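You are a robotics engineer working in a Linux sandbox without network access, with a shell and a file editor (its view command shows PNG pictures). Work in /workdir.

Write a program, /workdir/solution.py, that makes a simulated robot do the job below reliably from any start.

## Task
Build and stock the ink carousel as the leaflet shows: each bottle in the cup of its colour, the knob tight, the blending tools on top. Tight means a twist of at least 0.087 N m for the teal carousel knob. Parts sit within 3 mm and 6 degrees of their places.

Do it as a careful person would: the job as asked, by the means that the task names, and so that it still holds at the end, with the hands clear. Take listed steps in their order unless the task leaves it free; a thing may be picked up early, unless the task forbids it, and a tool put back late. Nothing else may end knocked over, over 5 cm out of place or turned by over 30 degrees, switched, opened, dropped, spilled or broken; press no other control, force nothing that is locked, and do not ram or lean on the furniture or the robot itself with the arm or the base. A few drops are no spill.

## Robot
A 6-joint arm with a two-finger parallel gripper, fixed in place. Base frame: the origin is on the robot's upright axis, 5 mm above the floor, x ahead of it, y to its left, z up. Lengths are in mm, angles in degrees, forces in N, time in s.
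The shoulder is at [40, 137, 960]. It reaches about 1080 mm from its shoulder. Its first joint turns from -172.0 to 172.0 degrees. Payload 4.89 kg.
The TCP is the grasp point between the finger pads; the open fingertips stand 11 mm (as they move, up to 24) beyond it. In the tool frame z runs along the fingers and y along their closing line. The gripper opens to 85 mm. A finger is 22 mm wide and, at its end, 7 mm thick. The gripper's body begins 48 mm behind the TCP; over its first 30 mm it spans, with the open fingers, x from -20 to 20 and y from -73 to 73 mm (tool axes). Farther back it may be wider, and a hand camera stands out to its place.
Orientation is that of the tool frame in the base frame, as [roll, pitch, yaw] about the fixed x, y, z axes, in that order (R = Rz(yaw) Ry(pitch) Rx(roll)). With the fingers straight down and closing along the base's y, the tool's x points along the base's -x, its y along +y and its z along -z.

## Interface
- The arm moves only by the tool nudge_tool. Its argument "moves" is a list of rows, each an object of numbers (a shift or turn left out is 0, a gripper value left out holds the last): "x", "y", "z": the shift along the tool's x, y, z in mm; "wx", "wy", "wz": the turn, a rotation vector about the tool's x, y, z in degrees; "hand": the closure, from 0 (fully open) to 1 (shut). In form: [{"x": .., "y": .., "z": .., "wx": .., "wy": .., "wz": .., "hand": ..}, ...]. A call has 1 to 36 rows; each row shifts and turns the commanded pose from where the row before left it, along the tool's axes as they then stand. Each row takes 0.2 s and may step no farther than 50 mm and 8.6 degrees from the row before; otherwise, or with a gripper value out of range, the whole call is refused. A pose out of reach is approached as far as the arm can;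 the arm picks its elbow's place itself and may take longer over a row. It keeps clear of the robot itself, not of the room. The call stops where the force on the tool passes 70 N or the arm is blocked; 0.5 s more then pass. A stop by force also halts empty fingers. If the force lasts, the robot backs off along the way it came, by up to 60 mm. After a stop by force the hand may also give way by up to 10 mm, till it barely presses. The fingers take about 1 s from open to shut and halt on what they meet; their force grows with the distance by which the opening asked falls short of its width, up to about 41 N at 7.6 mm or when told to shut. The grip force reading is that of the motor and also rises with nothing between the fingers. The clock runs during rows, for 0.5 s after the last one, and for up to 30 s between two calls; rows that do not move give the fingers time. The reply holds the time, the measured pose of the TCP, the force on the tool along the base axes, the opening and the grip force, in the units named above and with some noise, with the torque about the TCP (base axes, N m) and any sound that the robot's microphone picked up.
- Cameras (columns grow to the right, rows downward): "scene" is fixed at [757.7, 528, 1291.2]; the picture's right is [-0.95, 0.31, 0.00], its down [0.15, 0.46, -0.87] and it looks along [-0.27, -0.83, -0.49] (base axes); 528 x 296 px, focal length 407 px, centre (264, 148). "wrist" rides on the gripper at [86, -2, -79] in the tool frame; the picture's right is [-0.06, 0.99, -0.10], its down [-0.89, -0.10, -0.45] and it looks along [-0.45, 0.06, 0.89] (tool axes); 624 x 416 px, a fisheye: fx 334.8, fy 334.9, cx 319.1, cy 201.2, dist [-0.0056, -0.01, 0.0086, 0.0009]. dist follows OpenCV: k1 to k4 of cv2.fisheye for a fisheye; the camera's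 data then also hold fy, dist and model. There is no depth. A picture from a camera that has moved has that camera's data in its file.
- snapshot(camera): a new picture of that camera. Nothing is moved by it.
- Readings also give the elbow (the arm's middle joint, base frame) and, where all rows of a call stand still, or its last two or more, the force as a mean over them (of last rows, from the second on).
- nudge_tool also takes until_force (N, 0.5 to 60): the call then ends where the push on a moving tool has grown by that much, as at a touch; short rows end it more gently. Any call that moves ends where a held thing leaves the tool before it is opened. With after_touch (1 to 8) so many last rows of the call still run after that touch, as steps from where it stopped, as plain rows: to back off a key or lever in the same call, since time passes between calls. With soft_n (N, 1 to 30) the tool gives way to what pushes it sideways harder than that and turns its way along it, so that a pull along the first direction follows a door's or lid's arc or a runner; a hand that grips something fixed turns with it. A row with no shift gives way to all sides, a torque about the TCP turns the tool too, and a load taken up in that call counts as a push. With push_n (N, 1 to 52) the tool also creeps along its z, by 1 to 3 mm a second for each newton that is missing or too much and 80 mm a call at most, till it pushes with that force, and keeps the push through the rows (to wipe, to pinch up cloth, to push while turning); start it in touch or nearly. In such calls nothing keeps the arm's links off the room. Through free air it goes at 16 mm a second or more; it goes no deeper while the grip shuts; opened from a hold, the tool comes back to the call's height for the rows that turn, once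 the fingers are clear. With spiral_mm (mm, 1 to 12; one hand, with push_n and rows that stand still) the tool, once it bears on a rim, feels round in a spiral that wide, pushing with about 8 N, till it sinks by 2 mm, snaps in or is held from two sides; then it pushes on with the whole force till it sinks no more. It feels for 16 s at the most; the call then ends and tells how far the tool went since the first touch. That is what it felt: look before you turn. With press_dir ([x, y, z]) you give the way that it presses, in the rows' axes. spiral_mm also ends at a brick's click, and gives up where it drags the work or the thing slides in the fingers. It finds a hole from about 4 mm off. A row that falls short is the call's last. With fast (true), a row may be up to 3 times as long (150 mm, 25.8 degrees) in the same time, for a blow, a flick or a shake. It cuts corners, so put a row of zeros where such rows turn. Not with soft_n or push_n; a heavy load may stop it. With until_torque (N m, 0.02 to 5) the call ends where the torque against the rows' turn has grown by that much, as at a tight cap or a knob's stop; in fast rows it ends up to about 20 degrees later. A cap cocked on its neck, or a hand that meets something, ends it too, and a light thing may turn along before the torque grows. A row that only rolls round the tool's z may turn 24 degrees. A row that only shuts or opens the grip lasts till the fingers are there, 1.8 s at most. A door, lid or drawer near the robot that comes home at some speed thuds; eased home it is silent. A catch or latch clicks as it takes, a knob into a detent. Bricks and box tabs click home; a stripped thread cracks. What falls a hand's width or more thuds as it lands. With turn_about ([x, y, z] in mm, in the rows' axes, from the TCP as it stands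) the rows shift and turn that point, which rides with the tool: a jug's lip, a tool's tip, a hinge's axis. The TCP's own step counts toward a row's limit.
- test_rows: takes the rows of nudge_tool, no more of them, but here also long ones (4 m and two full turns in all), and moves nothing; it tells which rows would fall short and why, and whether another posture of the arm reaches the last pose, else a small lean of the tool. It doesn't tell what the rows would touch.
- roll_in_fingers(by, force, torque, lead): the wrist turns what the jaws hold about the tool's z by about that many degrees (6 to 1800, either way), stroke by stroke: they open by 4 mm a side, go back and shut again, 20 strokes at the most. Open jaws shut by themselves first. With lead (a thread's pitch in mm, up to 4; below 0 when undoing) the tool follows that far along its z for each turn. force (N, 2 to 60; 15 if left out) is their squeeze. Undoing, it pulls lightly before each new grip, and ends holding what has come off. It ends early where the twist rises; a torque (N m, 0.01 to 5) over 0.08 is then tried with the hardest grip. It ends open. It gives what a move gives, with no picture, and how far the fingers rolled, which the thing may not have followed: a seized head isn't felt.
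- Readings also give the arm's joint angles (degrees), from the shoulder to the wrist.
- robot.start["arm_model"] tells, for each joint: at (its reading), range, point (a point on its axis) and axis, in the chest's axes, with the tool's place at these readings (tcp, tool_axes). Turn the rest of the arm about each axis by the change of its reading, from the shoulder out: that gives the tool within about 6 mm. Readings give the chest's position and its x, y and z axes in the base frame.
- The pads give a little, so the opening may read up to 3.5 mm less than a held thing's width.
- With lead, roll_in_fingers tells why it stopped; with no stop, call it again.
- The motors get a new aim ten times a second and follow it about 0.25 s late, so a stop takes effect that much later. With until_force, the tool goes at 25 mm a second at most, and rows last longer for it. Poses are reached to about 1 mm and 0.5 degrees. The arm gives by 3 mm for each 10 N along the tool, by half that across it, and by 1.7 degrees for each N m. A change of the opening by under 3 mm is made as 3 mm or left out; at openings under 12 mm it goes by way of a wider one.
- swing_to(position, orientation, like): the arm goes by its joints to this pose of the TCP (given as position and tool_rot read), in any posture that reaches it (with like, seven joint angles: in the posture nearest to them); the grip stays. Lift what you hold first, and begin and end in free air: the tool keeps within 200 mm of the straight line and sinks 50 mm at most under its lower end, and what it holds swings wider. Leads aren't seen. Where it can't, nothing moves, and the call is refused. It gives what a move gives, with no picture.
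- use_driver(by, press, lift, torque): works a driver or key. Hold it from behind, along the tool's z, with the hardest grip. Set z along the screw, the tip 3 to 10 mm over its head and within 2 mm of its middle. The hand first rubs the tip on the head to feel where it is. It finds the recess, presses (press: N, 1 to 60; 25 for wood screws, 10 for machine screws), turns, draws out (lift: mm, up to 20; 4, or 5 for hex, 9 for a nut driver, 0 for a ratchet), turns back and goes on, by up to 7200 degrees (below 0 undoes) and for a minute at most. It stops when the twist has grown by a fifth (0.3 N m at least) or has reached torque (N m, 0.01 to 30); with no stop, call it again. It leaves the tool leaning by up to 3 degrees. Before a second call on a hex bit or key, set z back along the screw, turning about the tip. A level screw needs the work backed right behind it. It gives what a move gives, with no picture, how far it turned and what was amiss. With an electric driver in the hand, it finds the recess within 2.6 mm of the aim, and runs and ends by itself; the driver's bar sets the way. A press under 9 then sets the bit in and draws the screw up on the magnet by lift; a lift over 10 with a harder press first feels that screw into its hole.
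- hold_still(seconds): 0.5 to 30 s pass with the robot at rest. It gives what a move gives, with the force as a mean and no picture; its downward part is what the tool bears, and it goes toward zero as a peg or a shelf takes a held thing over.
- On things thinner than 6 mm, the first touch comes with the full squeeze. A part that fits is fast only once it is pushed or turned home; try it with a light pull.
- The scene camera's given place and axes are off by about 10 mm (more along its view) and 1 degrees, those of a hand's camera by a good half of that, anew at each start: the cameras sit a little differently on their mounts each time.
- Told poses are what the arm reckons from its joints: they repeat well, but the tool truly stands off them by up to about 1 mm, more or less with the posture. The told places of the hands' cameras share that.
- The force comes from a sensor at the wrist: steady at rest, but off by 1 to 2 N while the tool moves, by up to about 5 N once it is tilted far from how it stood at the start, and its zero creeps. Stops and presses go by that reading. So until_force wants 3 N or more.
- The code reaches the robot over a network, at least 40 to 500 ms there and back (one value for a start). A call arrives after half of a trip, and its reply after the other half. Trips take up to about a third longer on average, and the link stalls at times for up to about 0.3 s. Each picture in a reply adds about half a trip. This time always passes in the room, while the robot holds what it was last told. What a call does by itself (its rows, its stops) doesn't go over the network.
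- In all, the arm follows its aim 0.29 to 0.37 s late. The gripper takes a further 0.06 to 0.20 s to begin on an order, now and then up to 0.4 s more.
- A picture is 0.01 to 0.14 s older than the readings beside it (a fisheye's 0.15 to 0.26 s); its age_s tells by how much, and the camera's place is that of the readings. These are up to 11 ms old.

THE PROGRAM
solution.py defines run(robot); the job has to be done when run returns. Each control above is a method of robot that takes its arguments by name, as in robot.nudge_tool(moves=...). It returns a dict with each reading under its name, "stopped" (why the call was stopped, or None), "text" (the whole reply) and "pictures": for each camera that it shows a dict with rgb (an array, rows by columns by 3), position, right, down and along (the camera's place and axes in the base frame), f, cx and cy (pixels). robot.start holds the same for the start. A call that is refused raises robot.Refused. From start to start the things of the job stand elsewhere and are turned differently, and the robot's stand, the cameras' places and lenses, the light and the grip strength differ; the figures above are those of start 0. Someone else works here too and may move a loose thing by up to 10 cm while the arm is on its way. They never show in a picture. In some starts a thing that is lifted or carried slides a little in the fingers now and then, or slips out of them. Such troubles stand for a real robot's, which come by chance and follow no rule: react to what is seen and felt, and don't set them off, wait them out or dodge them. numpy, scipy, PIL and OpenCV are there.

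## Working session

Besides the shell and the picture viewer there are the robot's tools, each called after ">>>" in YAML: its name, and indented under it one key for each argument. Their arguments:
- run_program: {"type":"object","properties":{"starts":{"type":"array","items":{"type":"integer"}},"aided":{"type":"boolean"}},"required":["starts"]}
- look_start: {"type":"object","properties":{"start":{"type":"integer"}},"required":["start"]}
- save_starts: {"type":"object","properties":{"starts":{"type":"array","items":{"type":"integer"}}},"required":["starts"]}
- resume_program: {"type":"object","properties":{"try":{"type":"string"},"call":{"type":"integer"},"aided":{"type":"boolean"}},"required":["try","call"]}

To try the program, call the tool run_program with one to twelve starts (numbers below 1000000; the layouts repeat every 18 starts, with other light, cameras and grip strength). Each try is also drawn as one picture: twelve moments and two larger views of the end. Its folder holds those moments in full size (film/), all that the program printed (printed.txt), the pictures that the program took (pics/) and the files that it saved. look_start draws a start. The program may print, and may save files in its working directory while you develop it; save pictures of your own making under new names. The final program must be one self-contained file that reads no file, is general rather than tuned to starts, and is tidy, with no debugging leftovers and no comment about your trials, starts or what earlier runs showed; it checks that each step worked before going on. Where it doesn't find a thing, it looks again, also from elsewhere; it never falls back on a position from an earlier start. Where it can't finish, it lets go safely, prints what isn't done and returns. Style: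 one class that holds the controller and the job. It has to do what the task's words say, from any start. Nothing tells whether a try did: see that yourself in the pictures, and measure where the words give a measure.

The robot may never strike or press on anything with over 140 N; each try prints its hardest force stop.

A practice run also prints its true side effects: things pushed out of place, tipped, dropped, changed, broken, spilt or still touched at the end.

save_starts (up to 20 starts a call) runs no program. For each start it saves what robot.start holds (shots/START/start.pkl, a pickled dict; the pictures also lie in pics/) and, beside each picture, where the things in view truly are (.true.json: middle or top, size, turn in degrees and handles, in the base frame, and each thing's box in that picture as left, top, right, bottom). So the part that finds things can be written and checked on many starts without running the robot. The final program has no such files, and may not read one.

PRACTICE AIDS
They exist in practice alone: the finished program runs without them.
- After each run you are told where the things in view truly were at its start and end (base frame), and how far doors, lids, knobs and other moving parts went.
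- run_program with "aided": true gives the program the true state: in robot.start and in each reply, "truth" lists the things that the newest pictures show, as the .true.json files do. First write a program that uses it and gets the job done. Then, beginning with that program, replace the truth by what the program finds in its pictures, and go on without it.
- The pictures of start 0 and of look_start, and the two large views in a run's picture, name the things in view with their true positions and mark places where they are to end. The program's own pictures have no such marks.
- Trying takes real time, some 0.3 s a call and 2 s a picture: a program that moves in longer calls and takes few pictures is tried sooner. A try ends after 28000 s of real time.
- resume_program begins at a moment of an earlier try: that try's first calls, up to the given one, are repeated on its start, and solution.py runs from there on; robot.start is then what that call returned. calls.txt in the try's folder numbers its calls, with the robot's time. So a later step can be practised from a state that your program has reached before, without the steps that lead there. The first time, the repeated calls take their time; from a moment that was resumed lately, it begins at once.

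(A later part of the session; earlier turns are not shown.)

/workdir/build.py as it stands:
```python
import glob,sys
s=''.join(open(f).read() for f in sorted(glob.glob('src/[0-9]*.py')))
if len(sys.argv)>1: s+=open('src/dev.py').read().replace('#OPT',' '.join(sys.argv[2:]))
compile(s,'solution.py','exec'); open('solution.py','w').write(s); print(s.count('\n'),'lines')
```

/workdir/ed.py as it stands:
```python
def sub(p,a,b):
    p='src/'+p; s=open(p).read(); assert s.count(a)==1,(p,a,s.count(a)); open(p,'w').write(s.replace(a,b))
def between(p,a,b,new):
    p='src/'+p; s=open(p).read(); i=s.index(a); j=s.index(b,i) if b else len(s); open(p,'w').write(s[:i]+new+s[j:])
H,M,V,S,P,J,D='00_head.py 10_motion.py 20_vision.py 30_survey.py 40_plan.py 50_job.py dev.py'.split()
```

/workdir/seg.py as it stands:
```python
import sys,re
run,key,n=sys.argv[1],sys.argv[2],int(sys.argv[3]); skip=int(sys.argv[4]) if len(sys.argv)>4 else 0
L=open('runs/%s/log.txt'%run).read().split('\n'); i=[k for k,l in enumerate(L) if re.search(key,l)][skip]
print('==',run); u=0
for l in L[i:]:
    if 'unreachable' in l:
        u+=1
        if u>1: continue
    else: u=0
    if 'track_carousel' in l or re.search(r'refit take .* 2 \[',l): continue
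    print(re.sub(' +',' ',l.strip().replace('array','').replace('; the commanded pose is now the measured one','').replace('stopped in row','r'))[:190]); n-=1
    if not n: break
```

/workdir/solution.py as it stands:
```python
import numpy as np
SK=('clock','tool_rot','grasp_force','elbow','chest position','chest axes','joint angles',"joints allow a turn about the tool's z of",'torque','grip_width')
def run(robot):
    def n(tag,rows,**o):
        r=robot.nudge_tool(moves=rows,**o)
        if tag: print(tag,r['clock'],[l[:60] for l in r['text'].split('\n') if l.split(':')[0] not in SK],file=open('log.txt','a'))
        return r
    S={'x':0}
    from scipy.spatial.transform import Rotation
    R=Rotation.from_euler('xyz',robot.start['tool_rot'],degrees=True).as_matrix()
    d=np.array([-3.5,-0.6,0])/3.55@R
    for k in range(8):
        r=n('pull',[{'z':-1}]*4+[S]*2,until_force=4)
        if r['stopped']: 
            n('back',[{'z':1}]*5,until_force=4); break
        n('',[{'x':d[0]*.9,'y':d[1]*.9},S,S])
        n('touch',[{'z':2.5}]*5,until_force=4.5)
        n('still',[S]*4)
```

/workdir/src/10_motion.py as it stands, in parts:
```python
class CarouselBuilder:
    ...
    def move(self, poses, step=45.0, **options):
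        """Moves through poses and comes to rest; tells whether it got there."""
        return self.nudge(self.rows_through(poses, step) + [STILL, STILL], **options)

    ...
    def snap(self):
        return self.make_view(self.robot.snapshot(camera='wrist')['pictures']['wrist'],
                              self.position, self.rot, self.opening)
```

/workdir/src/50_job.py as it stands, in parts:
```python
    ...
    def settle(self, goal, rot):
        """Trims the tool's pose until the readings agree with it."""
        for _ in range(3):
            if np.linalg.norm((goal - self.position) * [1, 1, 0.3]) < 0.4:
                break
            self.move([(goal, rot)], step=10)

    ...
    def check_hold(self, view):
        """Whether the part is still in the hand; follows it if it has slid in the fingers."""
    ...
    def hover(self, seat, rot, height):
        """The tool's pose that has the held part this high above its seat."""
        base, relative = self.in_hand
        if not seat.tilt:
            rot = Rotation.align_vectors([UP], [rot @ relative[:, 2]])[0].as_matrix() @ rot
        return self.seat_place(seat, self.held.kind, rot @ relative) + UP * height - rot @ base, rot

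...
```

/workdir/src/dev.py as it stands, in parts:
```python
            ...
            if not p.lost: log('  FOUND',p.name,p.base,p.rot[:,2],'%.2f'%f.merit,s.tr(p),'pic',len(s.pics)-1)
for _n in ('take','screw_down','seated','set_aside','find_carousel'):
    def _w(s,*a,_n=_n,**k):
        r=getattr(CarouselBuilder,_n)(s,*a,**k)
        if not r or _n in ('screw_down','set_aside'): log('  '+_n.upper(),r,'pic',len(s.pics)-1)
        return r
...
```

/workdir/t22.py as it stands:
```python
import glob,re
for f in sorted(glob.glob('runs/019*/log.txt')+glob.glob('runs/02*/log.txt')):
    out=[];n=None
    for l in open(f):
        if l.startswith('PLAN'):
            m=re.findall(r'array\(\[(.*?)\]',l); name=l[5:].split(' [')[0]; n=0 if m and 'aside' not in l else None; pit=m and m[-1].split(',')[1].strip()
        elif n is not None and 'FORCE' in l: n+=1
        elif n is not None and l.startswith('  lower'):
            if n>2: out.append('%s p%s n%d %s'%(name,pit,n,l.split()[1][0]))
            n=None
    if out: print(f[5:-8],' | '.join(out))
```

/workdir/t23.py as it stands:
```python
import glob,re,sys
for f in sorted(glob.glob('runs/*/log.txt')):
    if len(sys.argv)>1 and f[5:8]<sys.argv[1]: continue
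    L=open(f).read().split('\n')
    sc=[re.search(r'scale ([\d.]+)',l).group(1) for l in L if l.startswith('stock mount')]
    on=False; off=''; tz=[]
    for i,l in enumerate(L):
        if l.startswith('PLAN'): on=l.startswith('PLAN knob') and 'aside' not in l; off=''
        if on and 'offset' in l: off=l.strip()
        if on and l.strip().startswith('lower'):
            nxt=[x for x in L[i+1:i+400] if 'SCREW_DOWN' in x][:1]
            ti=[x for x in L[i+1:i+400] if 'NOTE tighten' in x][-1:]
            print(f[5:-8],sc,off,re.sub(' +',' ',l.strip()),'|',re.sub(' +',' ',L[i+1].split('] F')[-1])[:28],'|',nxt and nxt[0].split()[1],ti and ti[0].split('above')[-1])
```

```bash
cd /workdir && grep -n -A17 'def catch_thread' src/50_job.py; grep -n "mean force" src/*.py; grep -n "^SKIP\|^OFF\|^DROP" solution.py | head; grep -n '^SKIP\|^OFF' runs/024_start5/*.py 2>/dev/null; ls runs/024_start5
```

```text
223:    def catch_thread(self, seat, rot):
224-        """Starts the held knob on the post's end; tells whether the thread then holds it against a light pull."""
225-        for spiral in (0, 3, 4, 5):
226-            if not self.lower(seat, rot, np.inf):
227-                break
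228-            if spiral:
229-                self.nudge([STILL] * 3, push_n=8, spiral_mm=spiral)
230-            self.nudge([{'wz': 8.0}] * 5, push_n=3, until_torque=0.1)
231-            if not self.nudge([{'z': -1.0}] * 6 + [STILL, STILL], until_force=4):
232-                return self.holding()
233-            self.settle(*self.hover(seat, rot, seat.entry * self.scale + 7))
234-            if not self.check_hold(self.snap()):
235-                break
236-        return False
237-
238-    def screw_down(self, seat):
239-        """Screws the held knob down from where it meets the thread; tells whether it has come tight on the small tray.
240-
src/10_motion.py:92:        return np.array(self.reply['mean force'])
src/dev.py:6:SK=('clock','position','tool_rot','force','mean force','torque','grip_width','grasp_force','elbow','chest position','chest axes','joint angles',"joints allow a turn about the tool's z of")
src/dev.py:61:        f=super().steady_force(); log('      steady',f,'mean force' in s.reply,s.position); return f
1618:OFF=2.5; SKIP=('blue','teal','green','yellow','orange','red','grey','brown')
calls.txt
film
film.png
log.pkl
log.txt
pics
printed.txt
solution.py
```

```bash
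cd /workdir && python - <<'E'
from ed import *
sub(J,"""            self.settle(*self.hover(seat, rot, seat.entry * self.scale + 7))
            if not self.check_hold(self.snap()):
                break
""","""            self.move([self.hover(seat, rot, seat.entry * self.scale + 7)], step=5)
            if not self.check_hold(self.snap()):
                break
""")
sub(D,"for _n in ('take','screw_down',","for _n in ('take','catch_thread','screw_down',")
sub(D,"_n in ('screw_down','set_aside')","_n in ('catch_thread','screw_down','set_aside')")
E
python build.py dev "OFF=2.5; SKIP=('blue','teal','green','yellow','orange','red','grey','brown','tool')" && python -c "import solution"
```

```text
1734 lines
```

>>> run_program:
  starts: [18,6,16,5,15,13,2,10]
  aided: true

```text
start 18: the program ran to its end; ended at 861 s after 506 calls; force stops 0; side effects: none; picture: runs/027_start18/film.png
truly, at the start (base frame, mm): carousel foot middle [524.0, -292.0, 816.0], turned 66.0 degrees; large carousel tray middle [286.0, -641.0, 752.0], turned -137.0 degrees; black spacer tube middle [636.0, -100.0, 764.0], turned -161.0 degrees; small carousel tray middle [365.0, -500.0, 748.0], turned -110.0 degrees; brass glide ring middle [635.0, -207.0, 739.0], turned -93.0 degrees; brass glide ring middle [396.0, -308.0, 739.0], turned -24.0 degrees; sealed red ink bottle middle [701.0, -134.0, 769.0], turned 41.0 degrees; sealed orange ink bottle middle [666.0, -47.0, 769.0], turned 0.0 degrees; sealed yellow ink bottle middle [468.0, -185.0, 769.0], turned 106.0 degrees; sealed green ink bottle middle [429.0, -826.0, 769.0], turned -140.0 degrees; sealed teal ink bottle middle [852.0, -212.0, 769.0], turned 62.0 degrees; sealed blue ink bottle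 middle [662.0, -294.0, 769.0], turned 109.0 degrees; sealed purple ink bottle middle [553.0, -52.0, 769.0], turned -92.0 degrees; sealed pink ink bottle middle [484.0, -92.0, 769.0], turned 34.0 degrees; sealed brown ink bottle middle [432.0, -666.0, 769.0], turned 32.0 degrees; sealed grey ink bottle middle [615.0, 27.0, 769.0], turned 164.0 degrees
truly, at the end (base frame, mm): carousel foot middle [524.0, -293.0, 816.0], turned 67.0 degrees; large carousel tray middle [524.0, -293.0, 775.0], turned -102.0 degrees; black spacer tube middle [524.0, -294.0, 822.0], turned -179.0 degrees; small carousel tray middle [524.0, -294.0, 873.0], turned -82.0 degrees; sealed red ink bottle middle [701.0, -134.0, 769.0], turned 41.0 degrees; sealed orange ink bottle middle [666.0, -47.0, 769.0], turned 0.0 degrees; sealed yellow ink bottle middle [468.0, -185.0, 769.0], turned 106.0 degrees; sealed green ink bottle middle [429.0, -826.0, 769.0], turned -140.0 degrees; sealed teal ink bottle middle [852.0, -212.0, 769.0], turned 62.0 degrees; sealed blue ink bottle middle [662.0, -294.0, 769.0], turned 109.0 degrees; sealed purple ink bottle middle [581.0, -267.0, 797.0], turned -102.0 degrees; sealed pink ink bottle middle [556.0, -239.0, 797.0], turned -5.0 degrees; sealed brown ink bottle middle [432.0, -666.0, 769.0], turned 32.0 degrees; sealed grey ink bottle middle [615.0, 27.0, 769.0], turned 164.0 degrees; wooden blending tool middle [647.0, -367.0, 771.0], turned 75.0 degrees; wooden blending tool middle [572.0, -479.0, 771.0], turned 105.0 degrees
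The knob is tight at 0.45 N m.
Not done, still to be put in place: tool, tool, tool, tool, yellow bottle, orange bottle, red bottle, blue bottle, brown bottle, teal bottle, grey bottle, green bottle

start 6: the program ran to its end; ended at 968 s after 555 calls; force stops 0; side effects: none; picture: runs/027_start6/film.png
truly, at the start (base frame, mm): carousel foot middle [555.0, -466.0, 818.0], turned -117.0 degrees; large carousel tray middle [352.0, -565.0, 751.0], turned -94.0 degrees; black spacer tube middle [386.0, -391.0, 764.0], turned -97.0 degrees; small carousel tray middle [286.0, -755.0, 747.0], turned -24.0 degrees; brass glide ring middle [650.0, -523.0, 738.0], turned -135.0 degrees; brass glide ring middle [574.0, -200.0, 738.0], turned 34.0 degrees; sealed red ink bottle middle [642.0, -158.0, 769.0], turned 3.0 degrees; sealed orange ink bottle middle [600.0, -360.0, 769.0], turned 140.0 degrees; sealed yellow ink bottle middle [495.0, -698.0, 769.0], turned 47.0 degrees; sealed green ink bottle middle [844.0, -317.0, 769.0], turned 52.0 degrees; sealed teal ink bottle middle [665.0, -344.0, 769.0], turned 95.0 degrees; sealed blue ink bottle middle [903.0, -370.0, 769.0], turned -8.0 degrees; sealed purple ink bottle middle [454.0, -348.0, 769.0], turned 49.0 degrees; sealed pink ink bottle middle [456.0, -711.0, 769.0], turned 133.0 degrees; sealed brown ink bottle middle [408.0, -882.0, 769.0], turned 55.0 degrees; sealed grey ink bottle middle [609.0, -566.0, 769.0], turned -91.0 degrees
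truly, at the end (base frame, mm): carousel foot middle [556.0, -467.0, 818.0], turned -118.0 degrees; large carousel tray middle [556.0, -467.0, 776.0], turned -76.0 degrees; black spacer tube middle [556.0, -466.0, 823.0], turned -89.0 degrees; small carousel tray middle [555.0, -466.0, 876.0], turned 2.0 degrees; sealed red ink bottle middle [642.0, -158.0, 769.0], turned 3.0 degrees; sealed orange ink bottle middle [600.0, -360.0, 769.0], turned 140.0 degrees; sealed yellow ink bottle middle [495.0, -698.0, 769.0], turned 47.0 degrees; sealed green ink bottle middle [844.0, -317.0, 769.0], turned 52.0 degrees; sealed teal ink bottle middle [665.0, -344.0, 769.0], turned 95.0 degrees; sealed blue ink bottle middle [903.0, -370.0, 769.0], turned -8.0 degrees; sealed purple ink bottle middle [596.0, -418.0, 798.0], turned 99.0 degrees; sealed pink ink bottle middle [560.0, -404.0, 798.0], turned 110.0 degrees; sealed brown ink bottle middle [408.0, -882.0, 769.0], turned 55.0 degrees; sealed grey ink bottle middle [609.0, -566.0, 769.0], turned -91.0 degrees; wooden blending tool middle [723.0, -56.0, 771.0], turned 137.0 degrees; wooden blending tool middle [670.0, -424.0, 771.0], turned 100.0 degrees
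The knob is tight at 0.27 N m.
Not done, still to be put in place: tool, tool, tool, tool, red bottle, blue bottle, orange bottle, green bottle, teal bottle, yellow bottle, grey bottle, brown bottle

start 16: the program ran to its end; ended at 882 s after 466 calls; force stops 0; side effects: none; picture: runs/027_start16/film.png
truly, at the start (base frame, mm): carousel foot middle [648.0, -204.0, 822.0], turned 71.0 degrees; large carousel tray middle [550.0, -423.0, 749.0], turned -69.0 degrees; black spacer tube middle [500.0, -259.0, 763.0], turned -19.0 degrees; small carousel tray middle [505.0, -633.0, 745.0], turned -174.0 degrees; brass glide ring middle [775.0, 1.0, 735.0], turned 111.0 degrees; brass glide ring middle [637.0, 121.0, 735.0], turned -34.0 degrees; sealed red ink bottle middle [577.0, 47.0, 769.0], turned 67.0 degrees; sealed orange ink bottle middle [528.0, 1.0, 769.0], turned 64.0 degrees; sealed yellow ink bottle middle [627.0, -33.0, 769.0], turned -61.0 degrees; sealed green ink bottle middle [709.0, -412.0, 769.0], turned 120.0 degrees; sealed teal ink bottle middle [709.0, 229.0, 769.0], turned -89.0 degrees; sealed blue ink bottle middle [655.0, -603.0, 769.0], turned -19.0 degrees; sealed purple ink bottle middle [741.0, -609.0, 769.0], turned 39.0 degrees; sealed pink ink bottle middle [699.0, 158.0, 769.0], turned -117.0 degrees; sealed brown ink bottle middle [798.0, -240.0, 769.0], turned 140.0 degrees; sealed grey ink bottle middle [678.0, -532.0, 769.0], turned -61.0 degrees
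truly, at the end (base frame, mm): carousel foot middle [649.0, -205.0, 822.0], turned 69.0 degrees; large carousel tray middle [649.0, -206.0, 776.0], turned -43.0 degrees; black spacer tube middle [649.0, -205.0, 829.0], turned -11.0 degrees; small carousel tray middle [649.0, -206.0, 886.0], turned -112.0 degrees; sealed red ink bottle middle [577.0, 47.0, 769.0], turned 67.0 degrees; sealed orange ink bottle middle [528.0, 1.0, 769.0], turned 64.0 degrees; sealed yellow ink bottle middle [627.0, -33.0, 769.0], turned -61.0 degrees; sealed green ink bottle middle [709.0, -412.0, 769.0], turned 120.0 degrees; sealed teal ink bottle middle [709.0, 229.0, 769.0], turned -89.0 degrees; sealed blue ink bottle middle [655.0, -603.0, 769.0], turned -19.0 degrees; sealed purple ink bottle middle [657.0, -136.0, 801.0], turned 68.0 degrees; sealed pink ink bottle middle [614.0, -145.0, 801.0], turned -143.0 degrees; sealed brown ink bottle middle [798.0, -240.0, 769.0], turned 140.0 degrees; sealed grey ink bottle middle [678.0, -532.0, 769.0], turned -61.0 degrees; wooden blending tool middle [593.0, -702.0, 771.0], turned 51.0 degrees; wooden blending tool middle [726.0, -43.0, 771.0], turned -121.0 degrees
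The knob is tight at 0.24 N m.
Not done, still to be put in place: tool, tool, tool, tool, red bottle, blue bottle, green bottle, yellow bottle, teal bottle, grey bottle, brown bottle, orange bottle

start 5: the program ran to its end; ended at 924 s after 455 calls; force stops 0; side effects: none; picture: runs/027_start5/film.png
truly, at the start (base frame, mm): carousel foot middle [503.0, -434.0, 825.0], turned -150.0 degrees; large carousel tray middle [127.0, -687.0, 759.0], turned -152.0 degrees; black spacer tube middle [383.0, -327.0, 772.0], turned -52.0 degrees; small carousel tray middle [280.0, -633.0, 755.0], turned -141.0 degrees; brass glide ring middle [795.0, -244.0, 746.0], turned -94.0 degrees; brass glide ring middle [353.0, -387.0, 746.0], turned -73.0 degrees; sealed red ink bottle middle [169.0, -849.0, 777.0], turned 50.0 degrees; sealed orange ink bottle middle [485.0, -289.0, 777.0], turned 18.0 degrees; sealed yellow ink bottle middle [724.0, -425.0, 777.0], turned 149.0 degrees; sealed green ink bottle middle [456.0, -651.0, 777.0], turned 62.0 degrees; sealed teal ink bottle middle [638.0, -553.0, 777.0], turned -148.0 degrees; sealed blue ink bottle middle [598.0, -406.0, 777.0], turned -36.0 degrees; sealed purple ink bottle middle [590.0, -319.0, 777.0], turned 158.0 degrees; sealed pink ink bottle middle [685.0, -289.0, 777.0], turned -68.0 degrees; sealed brown ink bottle middle [728.0, -308.0, 777.0], turned -112.0 degrees; sealed grey ink bottle middle [450.0, -706.0, 777.0], turned 32.0 degrees
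truly, at the end (base frame, mm): carousel foot middle [501.0, -434.0, 825.0], turned -149.0 degrees; large carousel tray middle [501.0, -434.0, 783.0], turned -105.0 degrees; black spacer tube middle [501.0, -433.0, 831.0], turned -28.0 degrees; small carousel tray middle [501.0, -434.0, 884.0], turned -113.0 degrees; sealed red ink bottle middle [169.0, -849.0, 777.0], turned 50.0 degrees; sealed orange ink bottle middle [485.0, -289.0, 777.0], turned 18.0 degrees; sealed yellow ink bottle middle [724.0, -425.0, 777.0], turned 149.0 degrees; sealed green ink bottle middle [456.0, -651.0, 777.0], turned 62.0 degrees; sealed teal ink bottle middle [638.0, -553.0, 777.0], turned -148.0 degrees; sealed blue ink bottle middle [644.0, -184.0, 777.0], turned -17.0 degrees; sealed purple ink bottle middle [561.0, -411.0, 806.0], turned 171.0 degrees; sealed pink ink bottle middle [537.0, -380.0, 806.0], turned -105.0 degrees; sealed brown ink bottle middle [728.0, -308.0, 777.0], turned -112.0 degrees; sealed grey ink bottle middle [450.0, -706.0, 777.0], turned 32.0 degrees; wooden blending tool middle [416.0, -364.0, 778.0], turned 150.0 degrees; wooden blending tool middle [579.0, -589.0, 778.0], turned -55.0 degrees
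The knob is tight at 0.31 N m.
Not done, still to be put in place: tool, tool, tool, tool, orange bottle, brown bottle, teal bottle, yellow bottle, blue bottle, green bottle, red bottle, grey bottle

start 15: the program ran to its end; ended at 1100 s after 539 calls; force stops 0; side effects: none; picture: runs/027_start15/film.png
truly, at the start (base frame, mm): carousel foot middle [442.0, -547.0, 831.0], turned -71.0 degrees; large carousel tray middle [110.0, -772.0, 760.0], turned -129.0 degrees; black spacer tube middle [455.0, -408.0, 773.0], turned 93.0 degrees; small carousel tray middle [275.0, -722.0, 756.0], turned -153.0 degrees; brass glide ring middle [836.0, -281.0, 746.0], turned -42.0 degrees; brass glide ring middle [628.0, -394.0, 746.0], turned -102.0 degrees; sealed red ink bottle middle [626.0, -664.0, 779.0], turned 111.0 degrees; sealed orange ink bottle middle [562.0, -618.0, 779.0], turned 139.0 degrees; sealed yellow ink bottle middle [716.0, -577.0, 779.0], turned -78.0 degrees; sealed green ink bottle middle [758.0, -511.0, 779.0], turned -19.0 degrees; sealed teal ink bottle middle [731.0, -354.0, 779.0], turned 112.0 degrees; sealed blue ink bottle middle [289.0, -894.0, 779.0], turned 15.0 degrees; sealed purple ink bottle middle [596.0, -488.0, 779.0], turned -154.0 degrees; sealed pink ink bottle middle [536.0, -724.0, 779.0], turned 99.0 degrees; sealed brown ink bottle middle [507.0, -636.0, 779.0], turned -29.0 degrees; sealed grey ink bottle middle [652.0, -588.0, 779.0], turned -162.0 degrees
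truly, at the end (base frame, mm): carousel foot middle [444.0, -548.0, 831.0], turned -71.0 degrees; large carousel tray middle [443.0, -549.0, 786.0], turned -90.0 degrees; black spacer tube middle [444.0, -548.0, 837.0], turned 95.0 degrees; small carousel tray middle [444.0, -549.0, 893.0], turned -136.0 degrees; sealed red ink bottle middle [626.0, -664.0, 779.0], turned 111.0 degrees; sealed orange ink bottle middle [562.0, -618.0, 779.0], turned 139.0 degrees; sealed yellow ink bottle middle [716.0, -577.0, 779.0], turned -78.0 degrees; sealed green ink bottle middle [758.0, -511.0, 779.0], turned -19.0 degrees; sealed teal ink bottle middle [731.0, -354.0, 779.0], turned 112.0 degrees; sealed blue ink bottle middle [289.0, -894.0, 779.0], turned 15.0 degrees; sealed purple ink bottle middle [498.0, -508.0, 810.0], turned -118.0 degrees; sealed pink ink bottle middle [465.0, -484.0, 810.0], turned 98.0 degrees; sealed brown ink bottle middle [507.0, -636.0, 779.0], turned -29.0 degrees; sealed grey ink bottle middle [652.0, -588.0, 779.0], turned -162.0 degrees; wooden blending tool middle [659.0, -470.0, 780.0], turned 56.0 degrees; wooden blending tool middle [605.0, -297.0, 780.0], turned -118.0 degrees
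The knob is tight at 0.44 N m.
Not done, still to be put in place: tool, tool, tool, tool, yellow bottle, brown bottle, green bottle, orange bottle, blue bottle, grey bottle, teal bottle, red bottle

start 13: the program ran to its end; ended at 883 s after 488 calls; force stops 0; side effects: none; picture: runs/027_start13/film.png
truly, at the start (base frame, mm): carousel foot middle [433.0, -639.0, 829.0], turned -138.0 degrees; large carousel tray middle [255.0, -697.0, 763.0], turned -166.0 degrees; black spacer tube middle [186.0, -974.0, 775.0], turned 114.0 degrees; small carousel tray middle [53.0, -828.0, 759.0], turned 147.0 degrees; brass glide ring middle [599.0, -477.0, 749.0], turned -26.0 degrees; brass glide ring middle [645.0, -653.0, 749.0], turned -71.0 degrees; sealed red ink bottle middle [714.0, -604.0, 780.0], turned -5.0 degrees; sealed orange ink bottle middle [298.0, -905.0, 780.0], turned 92.0 degrees; sealed yellow ink bottle middle [329.0, -509.0, 780.0], turned -108.0 degrees; sealed green ink bottle middle [493.0, -541.0, 780.0], turned 47.0 degrees; sealed teal ink bottle middle [86.0, -956.0, 780.0], turned -122.0 degrees; sealed blue ink bottle middle [274.0, -860.0, 780.0], turned -133.0 degrees; sealed purple ink bottle middle [487.0, -460.0, 780.0], turned 138.0 degrees; sealed pink ink bottle middle [787.0, -660.0, 780.0], turned 125.0 degrees; sealed brown ink bottle middle [395.0, -481.0, 780.0], turned -69.0 degrees; sealed grey ink bottle middle [642.0, -575.0, 780.0], turned 106.0 degrees
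truly, at the end (base frame, mm): carousel foot middle [432.0, -640.0, 829.0], turned -153.0 degrees; large carousel tray middle [431.0, -640.0, 787.0], turned -163.0 degrees; black spacer tube middle [431.0, -640.0, 835.0], turned 115.0 degrees; small carousel tray middle [431.0, -639.0, 888.0], turned 159.0 degrees; sealed red ink bottle middle [714.0, -604.0, 780.0], turned -5.0 degrees; sealed orange ink bottle middle [298.0, -905.0, 780.0], turned 92.0 degrees; sealed yellow ink bottle middle [329.0, -509.0, 780.0], turned -108.0 degrees; sealed green ink bottle middle [493.0, -541.0, 780.0], turned 47.0 degrees; sealed teal ink bottle middle [86.0, -956.0, 780.0], turned -122.0 degrees; sealed blue ink bottle middle [274.0, -860.0, 780.0], turned -133.0 degrees; sealed purple ink bottle middle [482.0, -678.0, 810.0], turned 116.0 degrees; sealed pink ink bottle middle [496.0, -641.0, 810.0], turned 89.0 degrees; sealed brown ink bottle middle [395.0, -481.0, 780.0], turned -69.0 degrees; sealed grey ink bottle middle [642.0, -575.0, 780.0], turned 106.0 degrees; wooden blending tool middle [385.0, -797.0, 782.0], turned 124.0 degrees; wooden blending tool middle [554.0, -544.0, 782.0], turned 48.0 degrees
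The knob is tight at 0.36 N m.
Not done, still to be put in place: tool, tool, tool, tool, blue bottle, brown bottle, red bottle, yellow bottle, orange bottle, teal bottle, green bottle, grey bottle

start 2: the program ran to its end; ended at 877 s after 502 calls; force stops 0; side effects: none; picture: runs/027_start2/film.png
truly, at the start (base frame, mm): carousel foot middle [353.0, -559.0, 826.0], turned -132.0 degrees; large carousel tray middle [-10.0, -736.0, 761.0], turned -121.0 degrees; black spacer tube middle [451.0, -683.0, 774.0], turned 48.0 degrees; small carousel tray middle [156.0, -701.0, 757.0], turned -50.0 degrees; brass glide ring middle [390.0, -402.0, 748.0], turned 53.0 degrees; brass glide ring middle [499.0, -457.0, 748.0], turned 134.0 degrees; sealed red ink bottle middle [441.0, -342.0, 778.0], turned -12.0 degrees; sealed orange ink bottle middle [166.0, -507.0, 778.0], turned 152.0 degrees; sealed yellow ink bottle middle [147.0, -867.0, 778.0], turned 42.0 degrees; sealed green ink bottle middle [672.0, -281.0, 778.0], turned 22.0 degrees; sealed teal ink bottle middle [605.0, -500.0, 778.0], turned 22.0 degrees; sealed blue ink bottle middle [664.0, -466.0, 778.0], turned -142.0 degrees; sealed purple ink bottle middle [635.0, -640.0, 778.0], turned -78.0 degrees; sealed pink ink bottle middle [475.0, -529.0, 778.0], turned 96.0 degrees; sealed brown ink bottle middle [351.0, -771.0, 778.0], turned -142.0 degrees; sealed grey ink bottle middle [-11.0, -879.0, 778.0], turned 151.0 degrees
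truly, at the end (base frame, mm): carousel foot middle [354.0, -562.0, 826.0], turned -132.0 degrees; large carousel tray middle [354.0, -562.0, 785.0], turned -86.0 degrees; black spacer tube middle [354.0, -562.0, 831.0], turned 50.0 degrees; small carousel tray middle [354.0, -561.0, 882.0], turned -32.0 degrees; sealed red ink bottle middle [441.0, -342.0, 778.0], turned -12.0 degrees; sealed orange ink bottle middle [166.0, -507.0, 778.0], turned 152.0 degrees; sealed yellow ink bottle middle [147.0, -867.0, 778.0], turned 42.0 degrees; sealed green ink bottle middle [672.0, -281.0, 778.0], turned 22.0 degrees; sealed teal ink bottle middle [605.0, -500.0, 778.0], turned 22.0 degrees; sealed blue ink bottle middle [664.0, -466.0, 778.0], turned -142.0 degrees; sealed purple ink bottle middle [403.0, -522.0, 807.0], turned -36.0 degrees; sealed pink ink bottle middle [370.0, -501.0, 807.0], turned 93.0 degrees; sealed brown ink bottle middle [351.0, -771.0, 778.0], turned -142.0 degrees; sealed grey ink bottle middle [-11.0, -879.0, 778.0], turned 151.0 degrees; wooden blending tool middle [380.0, -695.0, 780.0], turned 110.0 degrees; wooden blending tool middle [638.0, -424.0, 780.0], turned 19.0 degrees
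The knob is tight at 0.27 N m.
Not done, still to be put in place: tool, tool, tool, tool, teal bottle, blue bottle, green bottle, brown bottle, red bottle, orange bottle, yellow bottle, grey bottle

start 10: the program ran to its end; ended at 1061 s after 557 calls; force stops 0; side effects: none; picture: runs/027_start10/film.png
truly, at the start (base frame, mm): carousel foot middle [376.0, -564.0, 824.0], turned -140.0 degrees; large carousel tray middle [182.0, -666.0, 753.0], turned -135.0 degrees; black spacer tube middle [335.0, -926.0, 766.0], turned 129.0 degrees; small carousel tray middle [3.0, -778.0, 749.0], turned -126.0 degrees; brass glide ring middle [704.0, -409.0, 739.0], turned 178.0 degrees; brass glide ring middle [285.0, -478.0, 739.0], turned -138.0 degrees; sealed red ink bottle middle [515.0, -514.0, 772.0], turned -151.0 degrees; sealed orange ink bottle middle [584.0, -366.0, 772.0], turned -35.0 degrees; sealed yellow ink bottle middle [447.0, -661.0, 772.0], turned 99.0 degrees; sealed green ink bottle middle [253.0, -913.0, 772.0], turned 41.0 degrees; sealed teal ink bottle middle [239.0, -514.0, 772.0], turned 90.0 degrees; sealed blue ink bottle middle [317.0, -402.0, 772.0], turned -31.0 degrees; sealed purple ink bottle middle [135.0, -988.0, 772.0], turned -97.0 degrees; sealed pink ink bottle middle [566.0, -215.0, 772.0], turned 67.0 degrees; sealed brown ink bottle middle [493.0, -552.0, 772.0], turned -136.0 degrees; sealed grey ink bottle middle [283.0, -776.0, 772.0], turned 150.0 degrees
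truly, at the end (base frame, mm): carousel foot middle [375.0, -564.0, 824.0], turned -140.0 degrees; large carousel tray middle [375.0, -564.0, 779.0], turned -117.0 degrees; black spacer tube middle [375.0, -564.0, 830.0], turned 138.0 degrees; small carousel tray middle [375.0, -564.0, 886.0], turned -93.0 degrees; sealed red ink bottle middle [515.0, -514.0, 772.0], turned -151.0 degrees; sealed orange ink bottle middle [584.0, -366.0, 772.0], turned -35.0 degrees; sealed yellow ink bottle middle [447.0, -661.0, 772.0], turned 99.0 degrees; sealed green ink bottle middle [253.0, -913.0, 772.0], turned 41.0 degrees; sealed teal ink bottle middle [239.0, -514.0, 772.0], turned 90.0 degrees; sealed blue ink bottle middle [317.0, -402.0, 772.0], turned -31.0 degrees; sealed purple ink bottle middle [442.0, -554.0, 803.0], turned -91.0 degrees; sealed pink ink bottle middle [423.0, -517.0, 803.0], turned 24.0 degrees; sealed brown ink bottle middle [493.0, -552.0, 772.0], turned -136.0 degrees; sealed grey ink bottle middle [283.0, -776.0, 772.0], turned 150.0 degrees; wooden blending tool middle [430.0, -381.0, 773.0], turned 154.0 degrees; wooden blending tool middle [576.0, -532.0, 773.0], turned 172.0 degrees
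The knob is tight at 0.23 N m.
Not done, still to be put in place: tool, tool, tool, tool, teal bottle, orange bottle, yellow bottle, grey bottle, red bottle, green bottle, blue bottle, brown bottle
```

```bash
cd /workdir && cp -r src src_v4; python t23.py 027; python t22.py | grep 027; for s in 18 13; do python seg.py 027_start$s '^PLAN knob' 24 | cut -c1-140| tail -19; done; grep -c CATCH runs/027*/log.txt; grep -h "NOTE tighten" runs/027*/log.txt
```

```text
027_start10 ['1.0364'] offset [1.7 1.6 0. ] lower True [ 0. 0.3 12.2] |  [3.5, 2.5, 0.1] T 0.01 w 28 | True  1.5
027_start10 ['1.0364'] offset [-1.5  1.9  0. ] lower True [-0.1 -0.3 12.8] |  [-2.4, -0.3, 0.2] T 0.0 w 2 | True  1.5
027_start13 ['0.9745'] offset [-2.   0.6  0. ] lower True [ 0.2 -0.1 12.1] |  [-0.5, -0.5, 2.9] T 0.01 w  | True  0.2
027_start13 ['0.9745'] offset [0.2 2.2 0. ] lower True [ 0.5 -0.3 11.9] |  [4.5, -2.0, -0.7] T 0.0 w 2 | True  0.2
027_start15 ['1.0322'] offset [-0.9 -0.9  0. ] lower True [-0. 0.2 12.6] |  [-0.4, -0.7, 3.6] T 0.01 w  | True  1.9
027_start15 ['1.0322'] offset [0.5 1.6 0. ] lower True [-0.5 -0.5 8.6] |  [5.3, -0.3, 0.1] T -0.01 w  | True  1.9
027_start16 ['1.0651'] offset [-2.   1.4  0. ] lower True [-0.4 0.1 11.9] |  [-5.5, -0.8, 2.9] T 0.02 w  | True  1.5
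027_start16 ['1.0651'] offset [0.2 1.4 0. ] lower True [-0.4 0.2 12.5] |  [0.0, 0.2, 1.2] T 0.0 w 29. | True  1.5
027_start18 ['0.9366'] offset [-1.3 -1.3  0. ] lower True [ 0.4 0.2 11.3] |  [0.9, -0.4, 1.4] T 0.0 w 26 | True  -0.2
027_start18 ['0.9366'] offset [-0.4  1.9  0. ] lower True [-1.3 -1. 8.8] |  [-4.3, -1.5, -0.7] T 0.01 w | True  -0.2
027_start2 ['0.9418'] offset [-0.9  1.6  0. ] lower True [-1.5 1.7 8.8] |  [-2.2, 4.4, 1.5] T 0.01 w 2 | True  -0.4
027_start5 ['0.9683'] offset [2.1 0.2 0. ] lower True [-0.4 0.5 11.7] |  [-2.7, 4.7, 0.0] T 0.0 w 26 | True  -0.2
027_start6 ['0.9681'] offset [-1.2 -0.6  0. ] lower True [ 0.1 0.1 11.3] |  [-3.8, -0.6, 3.9] T 0.02 w  | True  1.8
027_start6 ['0.9681'] offset [-2.1  0.6  0. ] lower True [-0.2 0.2 11.9] |  [-8.7, -5.5, 7.9] T 0.02 w  | True  1.8
027_start10 ring p-37. n5 T | large tray p-37. n14 T | ring p0. n4 T | small tray p0. n8 T
027_start13 ring p-37. n5 T | large tray p-37. n5 T | pink bottle p-27. n3 T | spacer p-27. n3 T | ring p0. n10 T | small tray p0. n8 T
027_start15 ring p-37. n5 T | large tray p-37. n17 T | spacer p-27. n7 T | ring p0. n4 T | small tray p0. n6 T
027_start16 ring p-37. n3 T | large tray p-37. n7 T | spacer p-37. n4 T | small tray p0. n10 T
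027_start18 ring p-37. n12 T | large tray p-37. n6 T | spacer p-15. n18 T | ring p0. n9 T | small tray p0. n3 T
027_start2 ring p-37. n5 T | large tray p-37. n15 T | spacer p-15. n15 T | ring p0. n8 T | small tray p0. n4 T
027_start5 ring p-37. n3 T | large tray p-37. n4 T | spacer p-27. n8 T | ring p0. n6 T | small tray p0. n5 T
027_start6 ring p-37. n26 F | large tray p-37. n9 T | pink bottle p0. n3 T | spacer p-27. n21 T | ring p0. n14 T | small tray p0. n5 T
steady [-0.2 -0.3 0.1] True [ 526.3 -289.4 929.8]
. 599.8 [ 526.3 -289.4 922.1] F [0.0, -0.4, 0.9] T 0.01 w 26.3 j6 -0.9 ['r 6: FORCE']
lower True [ 0.4 0.2 11.3]
. 601.5 [ 526. -289.7 922.1] F [0.9, -0.4, 1.4] T 0.0 w 26.3 j6 39.3 []
hold True w 26.3 sup 0.18 141 pic 72
offset [-0.4 1.9 0. ]
steady [ 0.6 -0.2 0.1] True [ 525.6 -291.6 928.9]
. 612.9 [ 524.9 -292.3 919.6] F [-1.5, -3.0, 1.5] T 0.0 w 26.3 j6 -1.5 ['r 6: FORCE']
lower True [-1.3 -1. 8.8]
. 622.2 [ 525.6 -292.9 920.1] F [-4.3, -1.5, -0.7] T 0.01 w 26.3 j6 -1.2 ['the tool went since the first touch: [0.6, -0.5, 0.3]', 'r 3: it 
. 623.9 [ 525.3 -293.1 920.2] F [-5.4, -2.4, 1.6] T 0.01 w 26.3 j6 38.8 []
. 625.2 [ 525.2 -293.3 920.2] F [-6.8, 0.1, 0.6] T 0.0 w 26.3 j6 38.8 ['r 4: FORCE']
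CATCH_THREAD True pic 72
. 629.3 [ 524.8 -291.6 920.1] F [-7.6, 3.2, 1.9] T 0.0 w 26.3 j6 159.1 []
. 655.9 [ 525.4 -292.6 917.8] F [0.0, 3.1, 2.9] T 0.0 w 26.3 j6 158.0 []
. 678.3 [ 524.3 -293.3 916.2] F [0.3, -1.2, -2.4] T 0.01 w 25.5 j6 157.5 []
. 701.5 [ 523.6 -293.1 916.4] F [-5.0, 1.2, 1.7] T 0.02 w 26.3 j6 157.4 []
. 726.9 [ 524.5 -293.9 914.7] F [-0.1, -0.3, 0.6] T -0.01 w 25.5 j6 158.0 []
. 749.9 [ 523.8 -293.5 913.7] F [-3.1, 0.5, 0.0] T 0.01 w 26.3 j6 158.2 []
steady [-0.1 0.5 0.3] True [ 434.8 -639.2 946. ]
. 608.2 [ 435.2 -639.4 939.9] F [-0.3, 0.4, 0.7] T 0.02 w 27.1 j6 1.9 ['r 6: FORCE']
lower True [ 0.2 -0.1 12.1]
. 609.9 [ 435. -639.1 939.9] F [-0.5, -0.5, 2.9] T 0.01 w 27.1 j6 41.6 []
hold True w 27.1 sup 0.22 141 pic 75
offset [0.2 2.2 0. ]
steady [0.1 0.8 0.1] True [ 435.3 -641.7 946.8]
. 621.4 [ 435.3 -641.8 939.7] F [0.0, 0.5, 0.4] T 0.01 w 27.1 j6 2.1 ['r 6: FORCE']
lower True [ 0.5 -0.3 11.9]
. 633.5 [ 431.8 -640.4 937.3] F [4.5, -2.0, -0.7] T 0.0 w 26.8 j6 1.2 ['the tool went since the first touch: [-3.6, 1.7, -2.5]', 'r 3: it sa
. 635.3 [ 431.4 -640.6 936.5] F [2.9, -0.9, 2.2] T 0.0 w 26.8 j6 41.2 []
. 636.9 [ 431.4 -640.6 936.5] F [1.5, -0.6, -0.1] T 0.01 w 26.8 j6 41.2 ['r 5: FORCE']
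CATCH_THREAD True pic 75
. 641.0 [ 431.4 -637.8 936.4] F [0.9, 6.1, 1.0] T 0.03 w 26.8 j6 161.5 []
. 667.3 [ 430.6 -643. 935. ] F [0.0, -6.7, 2.1] T 0.01 w 27.1 j6 157.9 []
. 692.8 [ 428.9 -639.2 934.4] F [-6.1, 4.2, 2.4] T 0.0 w 27.1 j6 157.8 []
. 717.7 [ 428.8 -640. 933. ] F [-5.1, 3.1, 0.5] T 0.02 w 26.4 j6 157.8 []
. 744.4 [ 429.3 -640. 932. ] F [-5.5, 1.7, 0.3] T 0.01 w 26.4 j6 158.2 []
. 768.4 [ 430.9 -639.2 929.9] F [-2.5, 4.7, 0.0] T 0.01 w 27.1 j6 157.9 []
runs/027_start10/log.txt:1
runs/027_start13/log.txt:1
runs/027_start15/log.txt:1
runs/027_start16/log.txt:1
runs/027_start18/log.txt:1
runs/027_start2/log.txt:1
runs/027_start5/log.txt:1
runs/027_start6/log.txt:1
NOTE tighten None 0.03 above 4.1
NOTE tighten 0.23 0.23 above 1.5
NOTE tighten 0.36 0.36 above 0.2
NOTE tighten 0.44 0.44 above 1.9
NOTE tighten 0.24 0.24 above 1.5
NOTE tighten 0.45 0.45 above -0.2
NOTE tighten 0.27 0.27 above -0.4
NOTE tighten 0.31 0.31 above -0.2
NOTE tighten 0.27 0.27 above 1.8
```

```bash
cd /workdir && python seg.py 027_start6 '^PLAN ring' 70 | cut -c1-100
```

```text
== 027_start6
PLAN ring [ 651. -522.5 735. ] r835 -> [ 556. -466. 750.5] [([-162., -37.]), ([-63., -37.])] 0.9s pi
refit take ring 1 [-1. -0.3 0. ] sup 0.81 368 err [0.1 0.2 1.4] tilt 0
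hold True w 32.9 sup 0.78 289 err [-0.3 1.2 1.9] tilt 0 pic 16
hold True w 32.9 sup 0.67 287 err [-0.6 1.4 1.6] tilt 0 pic 17
offset [-1.9 1. 0. ]
steady [0.8 2.4 1.1] True [ 554.4 -460.1 935.7]
. 120.6 [ 554.1 -460. 928.9] F [0.0, 2.9, 1.3] T -0.09 w 32.9 j6 8.5 ['r 5: FORCE']
. 121.8 [ 554. -459.9 928.8] F [0.6, 2.5, 1.4] T -0.11 w 32.9 j6 8.5 ['r 3: FORCE']
steady [1. 2.6 0.8] True [ 554. -460.2 931.8]
hold True w 32.9 sup 0.39 291 err [-2.3 2. 1.3] tilt 2 pic 18
. 127.5 [ 555.4 -459.3 929.8] F [0.8, 2.0, 1.8] T -0.12 w 32.5 j6 8.7 ['r 4: FORCE']
steady [0.7 2.2 0.8] True [ 555.6 -458.3 932.4]
. 133.0 [ 553. -459.9 928.3] F [0.9, 2.8, 1.0] T -0.14 w 32.5 j6 8.6 ['r 4: FORCE']
. 134.3 [ 553. -460. 928.2] F [0.9, 2.5, 1.0] T -0.12 w 32.5 j6 8.6 ['r 3: FORCE']
steady [0.8 2.6 0.7] True [ 553. -459. 930.7]
. 139.6 [ 554.1 -461.2 929.5] F [1.3, 2.5, 1.5] T -0.16 w 32.5 j6 8.5 ['r 3: FORCE']
steady [0.9 2.6 0.7] True [ 555.2 -461.5 932.5]
. 145.2 [ 553.1 -459.1 927.6] F [0.3, 3.1, 1.1] T -0.12 w 32.5 j6 8.7 ['r 4: FORCE']
. 146.5 [ 553. -459. 927.3] F [0.4, 3.3, 0.4] T -0.14 w 32.5 j6 8.7 ['r 3: FORCE']
steady [0.9 2.5 0.6] True [ 554.1 -458.3 930.4]
. 151.7 [ 553.8 -461.2 928.8] F [0.8, 2.7, 0.4] T -0.14 w 32.5 j6 9.0 ['r 3: FORCE']
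steady [0.7 2.6 0.5] True [ 552.5 -461.4 932. ]
. 157.3 [ 555.7 -460.2 929.6] F [0.5, 2.2, 1.7] T -0.11 w 32.5 j6 9.3 ['r 4: FORCE']
steady [0.9 2.5 0.7] True [ 555.9 -460.1 931.9]
hold True w 32.5 sup 0.07 290 err [-2.7 2. 2.4] tilt 13 pic 19
. 162.9 [ 556. -458.2 930.2] F [0.7, 2.0, 1.1] T -0.14 w 32.5 j6 9.4 ['r 4: FORCE']
steady [0.8 2.3 0.6] True [ 556.3 -457.9 932.2]
. 169.0 [ 551.7 -459.3 923.2] F [1.1, 2.4, 0.9] T -0.14 w 32.5 j6 8.5 ['r 6: FORCE']
. 170.2 [ 551.7 -459.3 922.1] F [1.0, 2.4, 0.7] T -0.15 w 32.5 j6 8.5 ['r 2: FORCE']
. 171.4 [ 551.5 -459.3 920.8] F [1.0, 2.4, 1.0] T -0.14 w 32.5 j6 8.5 ['r 2: FORCE']
. 173.2 [ 551.3 -459.2 913.7] F [1.0, 2.9, 1.8] T -0.15 w 32.5 j6 8.6 ['r 5: FORCE']
. 174.4 [ 551.3 -459.1 913.5] F [0.9, 2.2, 2.0] T -0.1 w 32.5 j6 8.6 ['r 3: FORCE']
steady [0.3 5.1 0.9] True [ 552.2 -459. 916.1]
. 179.8 [ 551.4 -459. 913.5] F [0.9, 2.4, 1.6] T -0.12 w 32.5 j6 8.5 ['r 4: FORCE']
steady [ 2.4 0.8 -0.7] True [ 551.5 -458.6 915.2]
. 185.2 [ 551.6 -458.7 913.6] F [0.6, 2.2, 1.2] T -0.13 w 31.9 j6 9.1 ['r 4: FORCE']
steady [-1.5 3.3 -0.4] True [ 552. -458.6 916.1]
. 190.5 [ 551.4 -458.6 913.8] F [1.5, 3.1, 1.9] T -0.18 w 31.9 j6 8.5 ['r 3: FORCE']
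steady [ 3.5 2. -0.6] True [ 551.2 -459. 916.6]
. 195.9 [ 551.7 -458.4 913.4] F [0.3, 2.1, 1.5] T -0.09 w 31.9 j6 8.6 ['r 4: FORCE']
steady [-1.9 3. -0.6] True [ 552.2 -458.4 915.9]
. 201.2 [ 551.4 -458.3 913.1] F [0.9, 2.3, 1.6] T -0.12 w 31.9 j6 8.7 ['r 3: FORCE']
steady [0.8 2.5 0.8] True [ 551.3 -458.6 916.2]
hold True w 31.9 sup 0.03 291 err [-3.1 1.7 2.7] tilt 14 pic 20
. 207.0 [ 550.6 -458.1 911.1] F [1.4, 3.1, 0.3] T -0.14 w 31.9 j6 8.7 ['r 4: FORCE']
. 208.5 [ 550.5 -457.7 905.2] F [1.6, 2.6, -0.1] T -0.13 w 31.9 j6 8.7 ['r 4: FORCE']
. 209.9 [ 550.8 -457.7 899.4] F [2.1, 2.7, -0.8] T -0.12 w 31.9 j6 8.7 ['r 4: FORCE']
. 211.2 [ 550.3 -457.6 897.9] F [0.7, 4.7, -0.5] T -0.11 w 31.6 j6 8.6 ['r 3: FORCE']
. 212.6 [ 548.7 -458.5 899.1] F [0.0, 2.1, 2.2] T -0.17 w 24.8 j6 8.7 ['r 3: FORCE']
lower False [ -5.5 1.4 121.6]
. 214.6 [ 550. -458.1 948.2] F [0.6, 2.5, 0.9] T -0.13 w 26.0 j6 8.8 ['heard: thud']
refit seated ring 1 [ 0.2 -0.6 0. ] sup 0.83 186 err [ 1.2 -0.4 0.9] tilt 0
PLAN large tray [ 352.7 -565.3 735. ] r666 -> [ 556. -465.9 758.9] [([-72., -37.]), ([-54., -37.])] 
refit take large tray 1 [-0.1 0.9 0. ] sup 0.74 6023 err [0.6 0.6 1.5] tilt 0
hold True w 24.8 sup 0.68 5333 err [-0.2 0.7 1.2] tilt 0 pic 25
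hold True w 24.8 sup 0.68 5344 err [-0. 0.9 0.7] tilt 0 pic 26
offset [-1.7 1.2 0. ]
steady [0.4 3.3 0.2] True [ 550.8 -457.7 947.3]
. 254.1 [ 550.6 -457.2 939. ] F [0.1, 3.2, -0.2] T -0.19 w 24.8 j6 -0.1 ['r 6: FORCE']
. 255.9 [ 550.7 -457.3 929.9] F [0.5, 3.0, 0.5] T -0.15 w 24.8 j6 -0.2 ['r 6: FORCE']
. 257.2 [ 550.4 -457.2 929.4] F [-0.2, 3.4, 0.9] T -0.17 w 24.8 j6 -0.2 ['r 3: FORCE']
steady [-2. 4.4 -1.4] True [ 550.7 -457.2 931.4]
. 262.6 [ 549.2 -457.8 928.1] F [0.4, 3.7, -0.4] T -0.17 w 24.8 j6 -0.7 ['r 4: FORCE']
. 264.9 [ 549.2 -457.8 914.7] F [0.0, 3.1, 0.0] T -0.14 w 24.8 j6 -0.7 ['r 8: FORCE']
. 268.8 [ 549.6 -457.6 859.7] F [-0.2, 3.8, -0.1] T -0.15 w 24.8 j6 -0.7 ['r 16: FORCE']
. 270.1 [ 549.5 -457.8 857. ] F [-0.1, 4.1, 0.6] T -0.17 w 24.8 j6 -0.8 ['r 3: FORCE']
. 272.0 [ 549.5 -457.6 843.1] F [-0.5, 4.5, 1.2] T -0.18 w 24.8 j6 -0.8 ['r 6: FORCE']
. 275.7 [ 549.8 -457.3 797.9] F [0.3, 3.1, 2.5] T -0.15 w 24.8 j6 -0.1 ['r 15: FORCE']
lower True [-0.6 0.1 0.1]
refit seated large tray 1 [-0. 0. 0.] sup 0.77 3540 err [0.3 0.1 0.4] tilt 0
```

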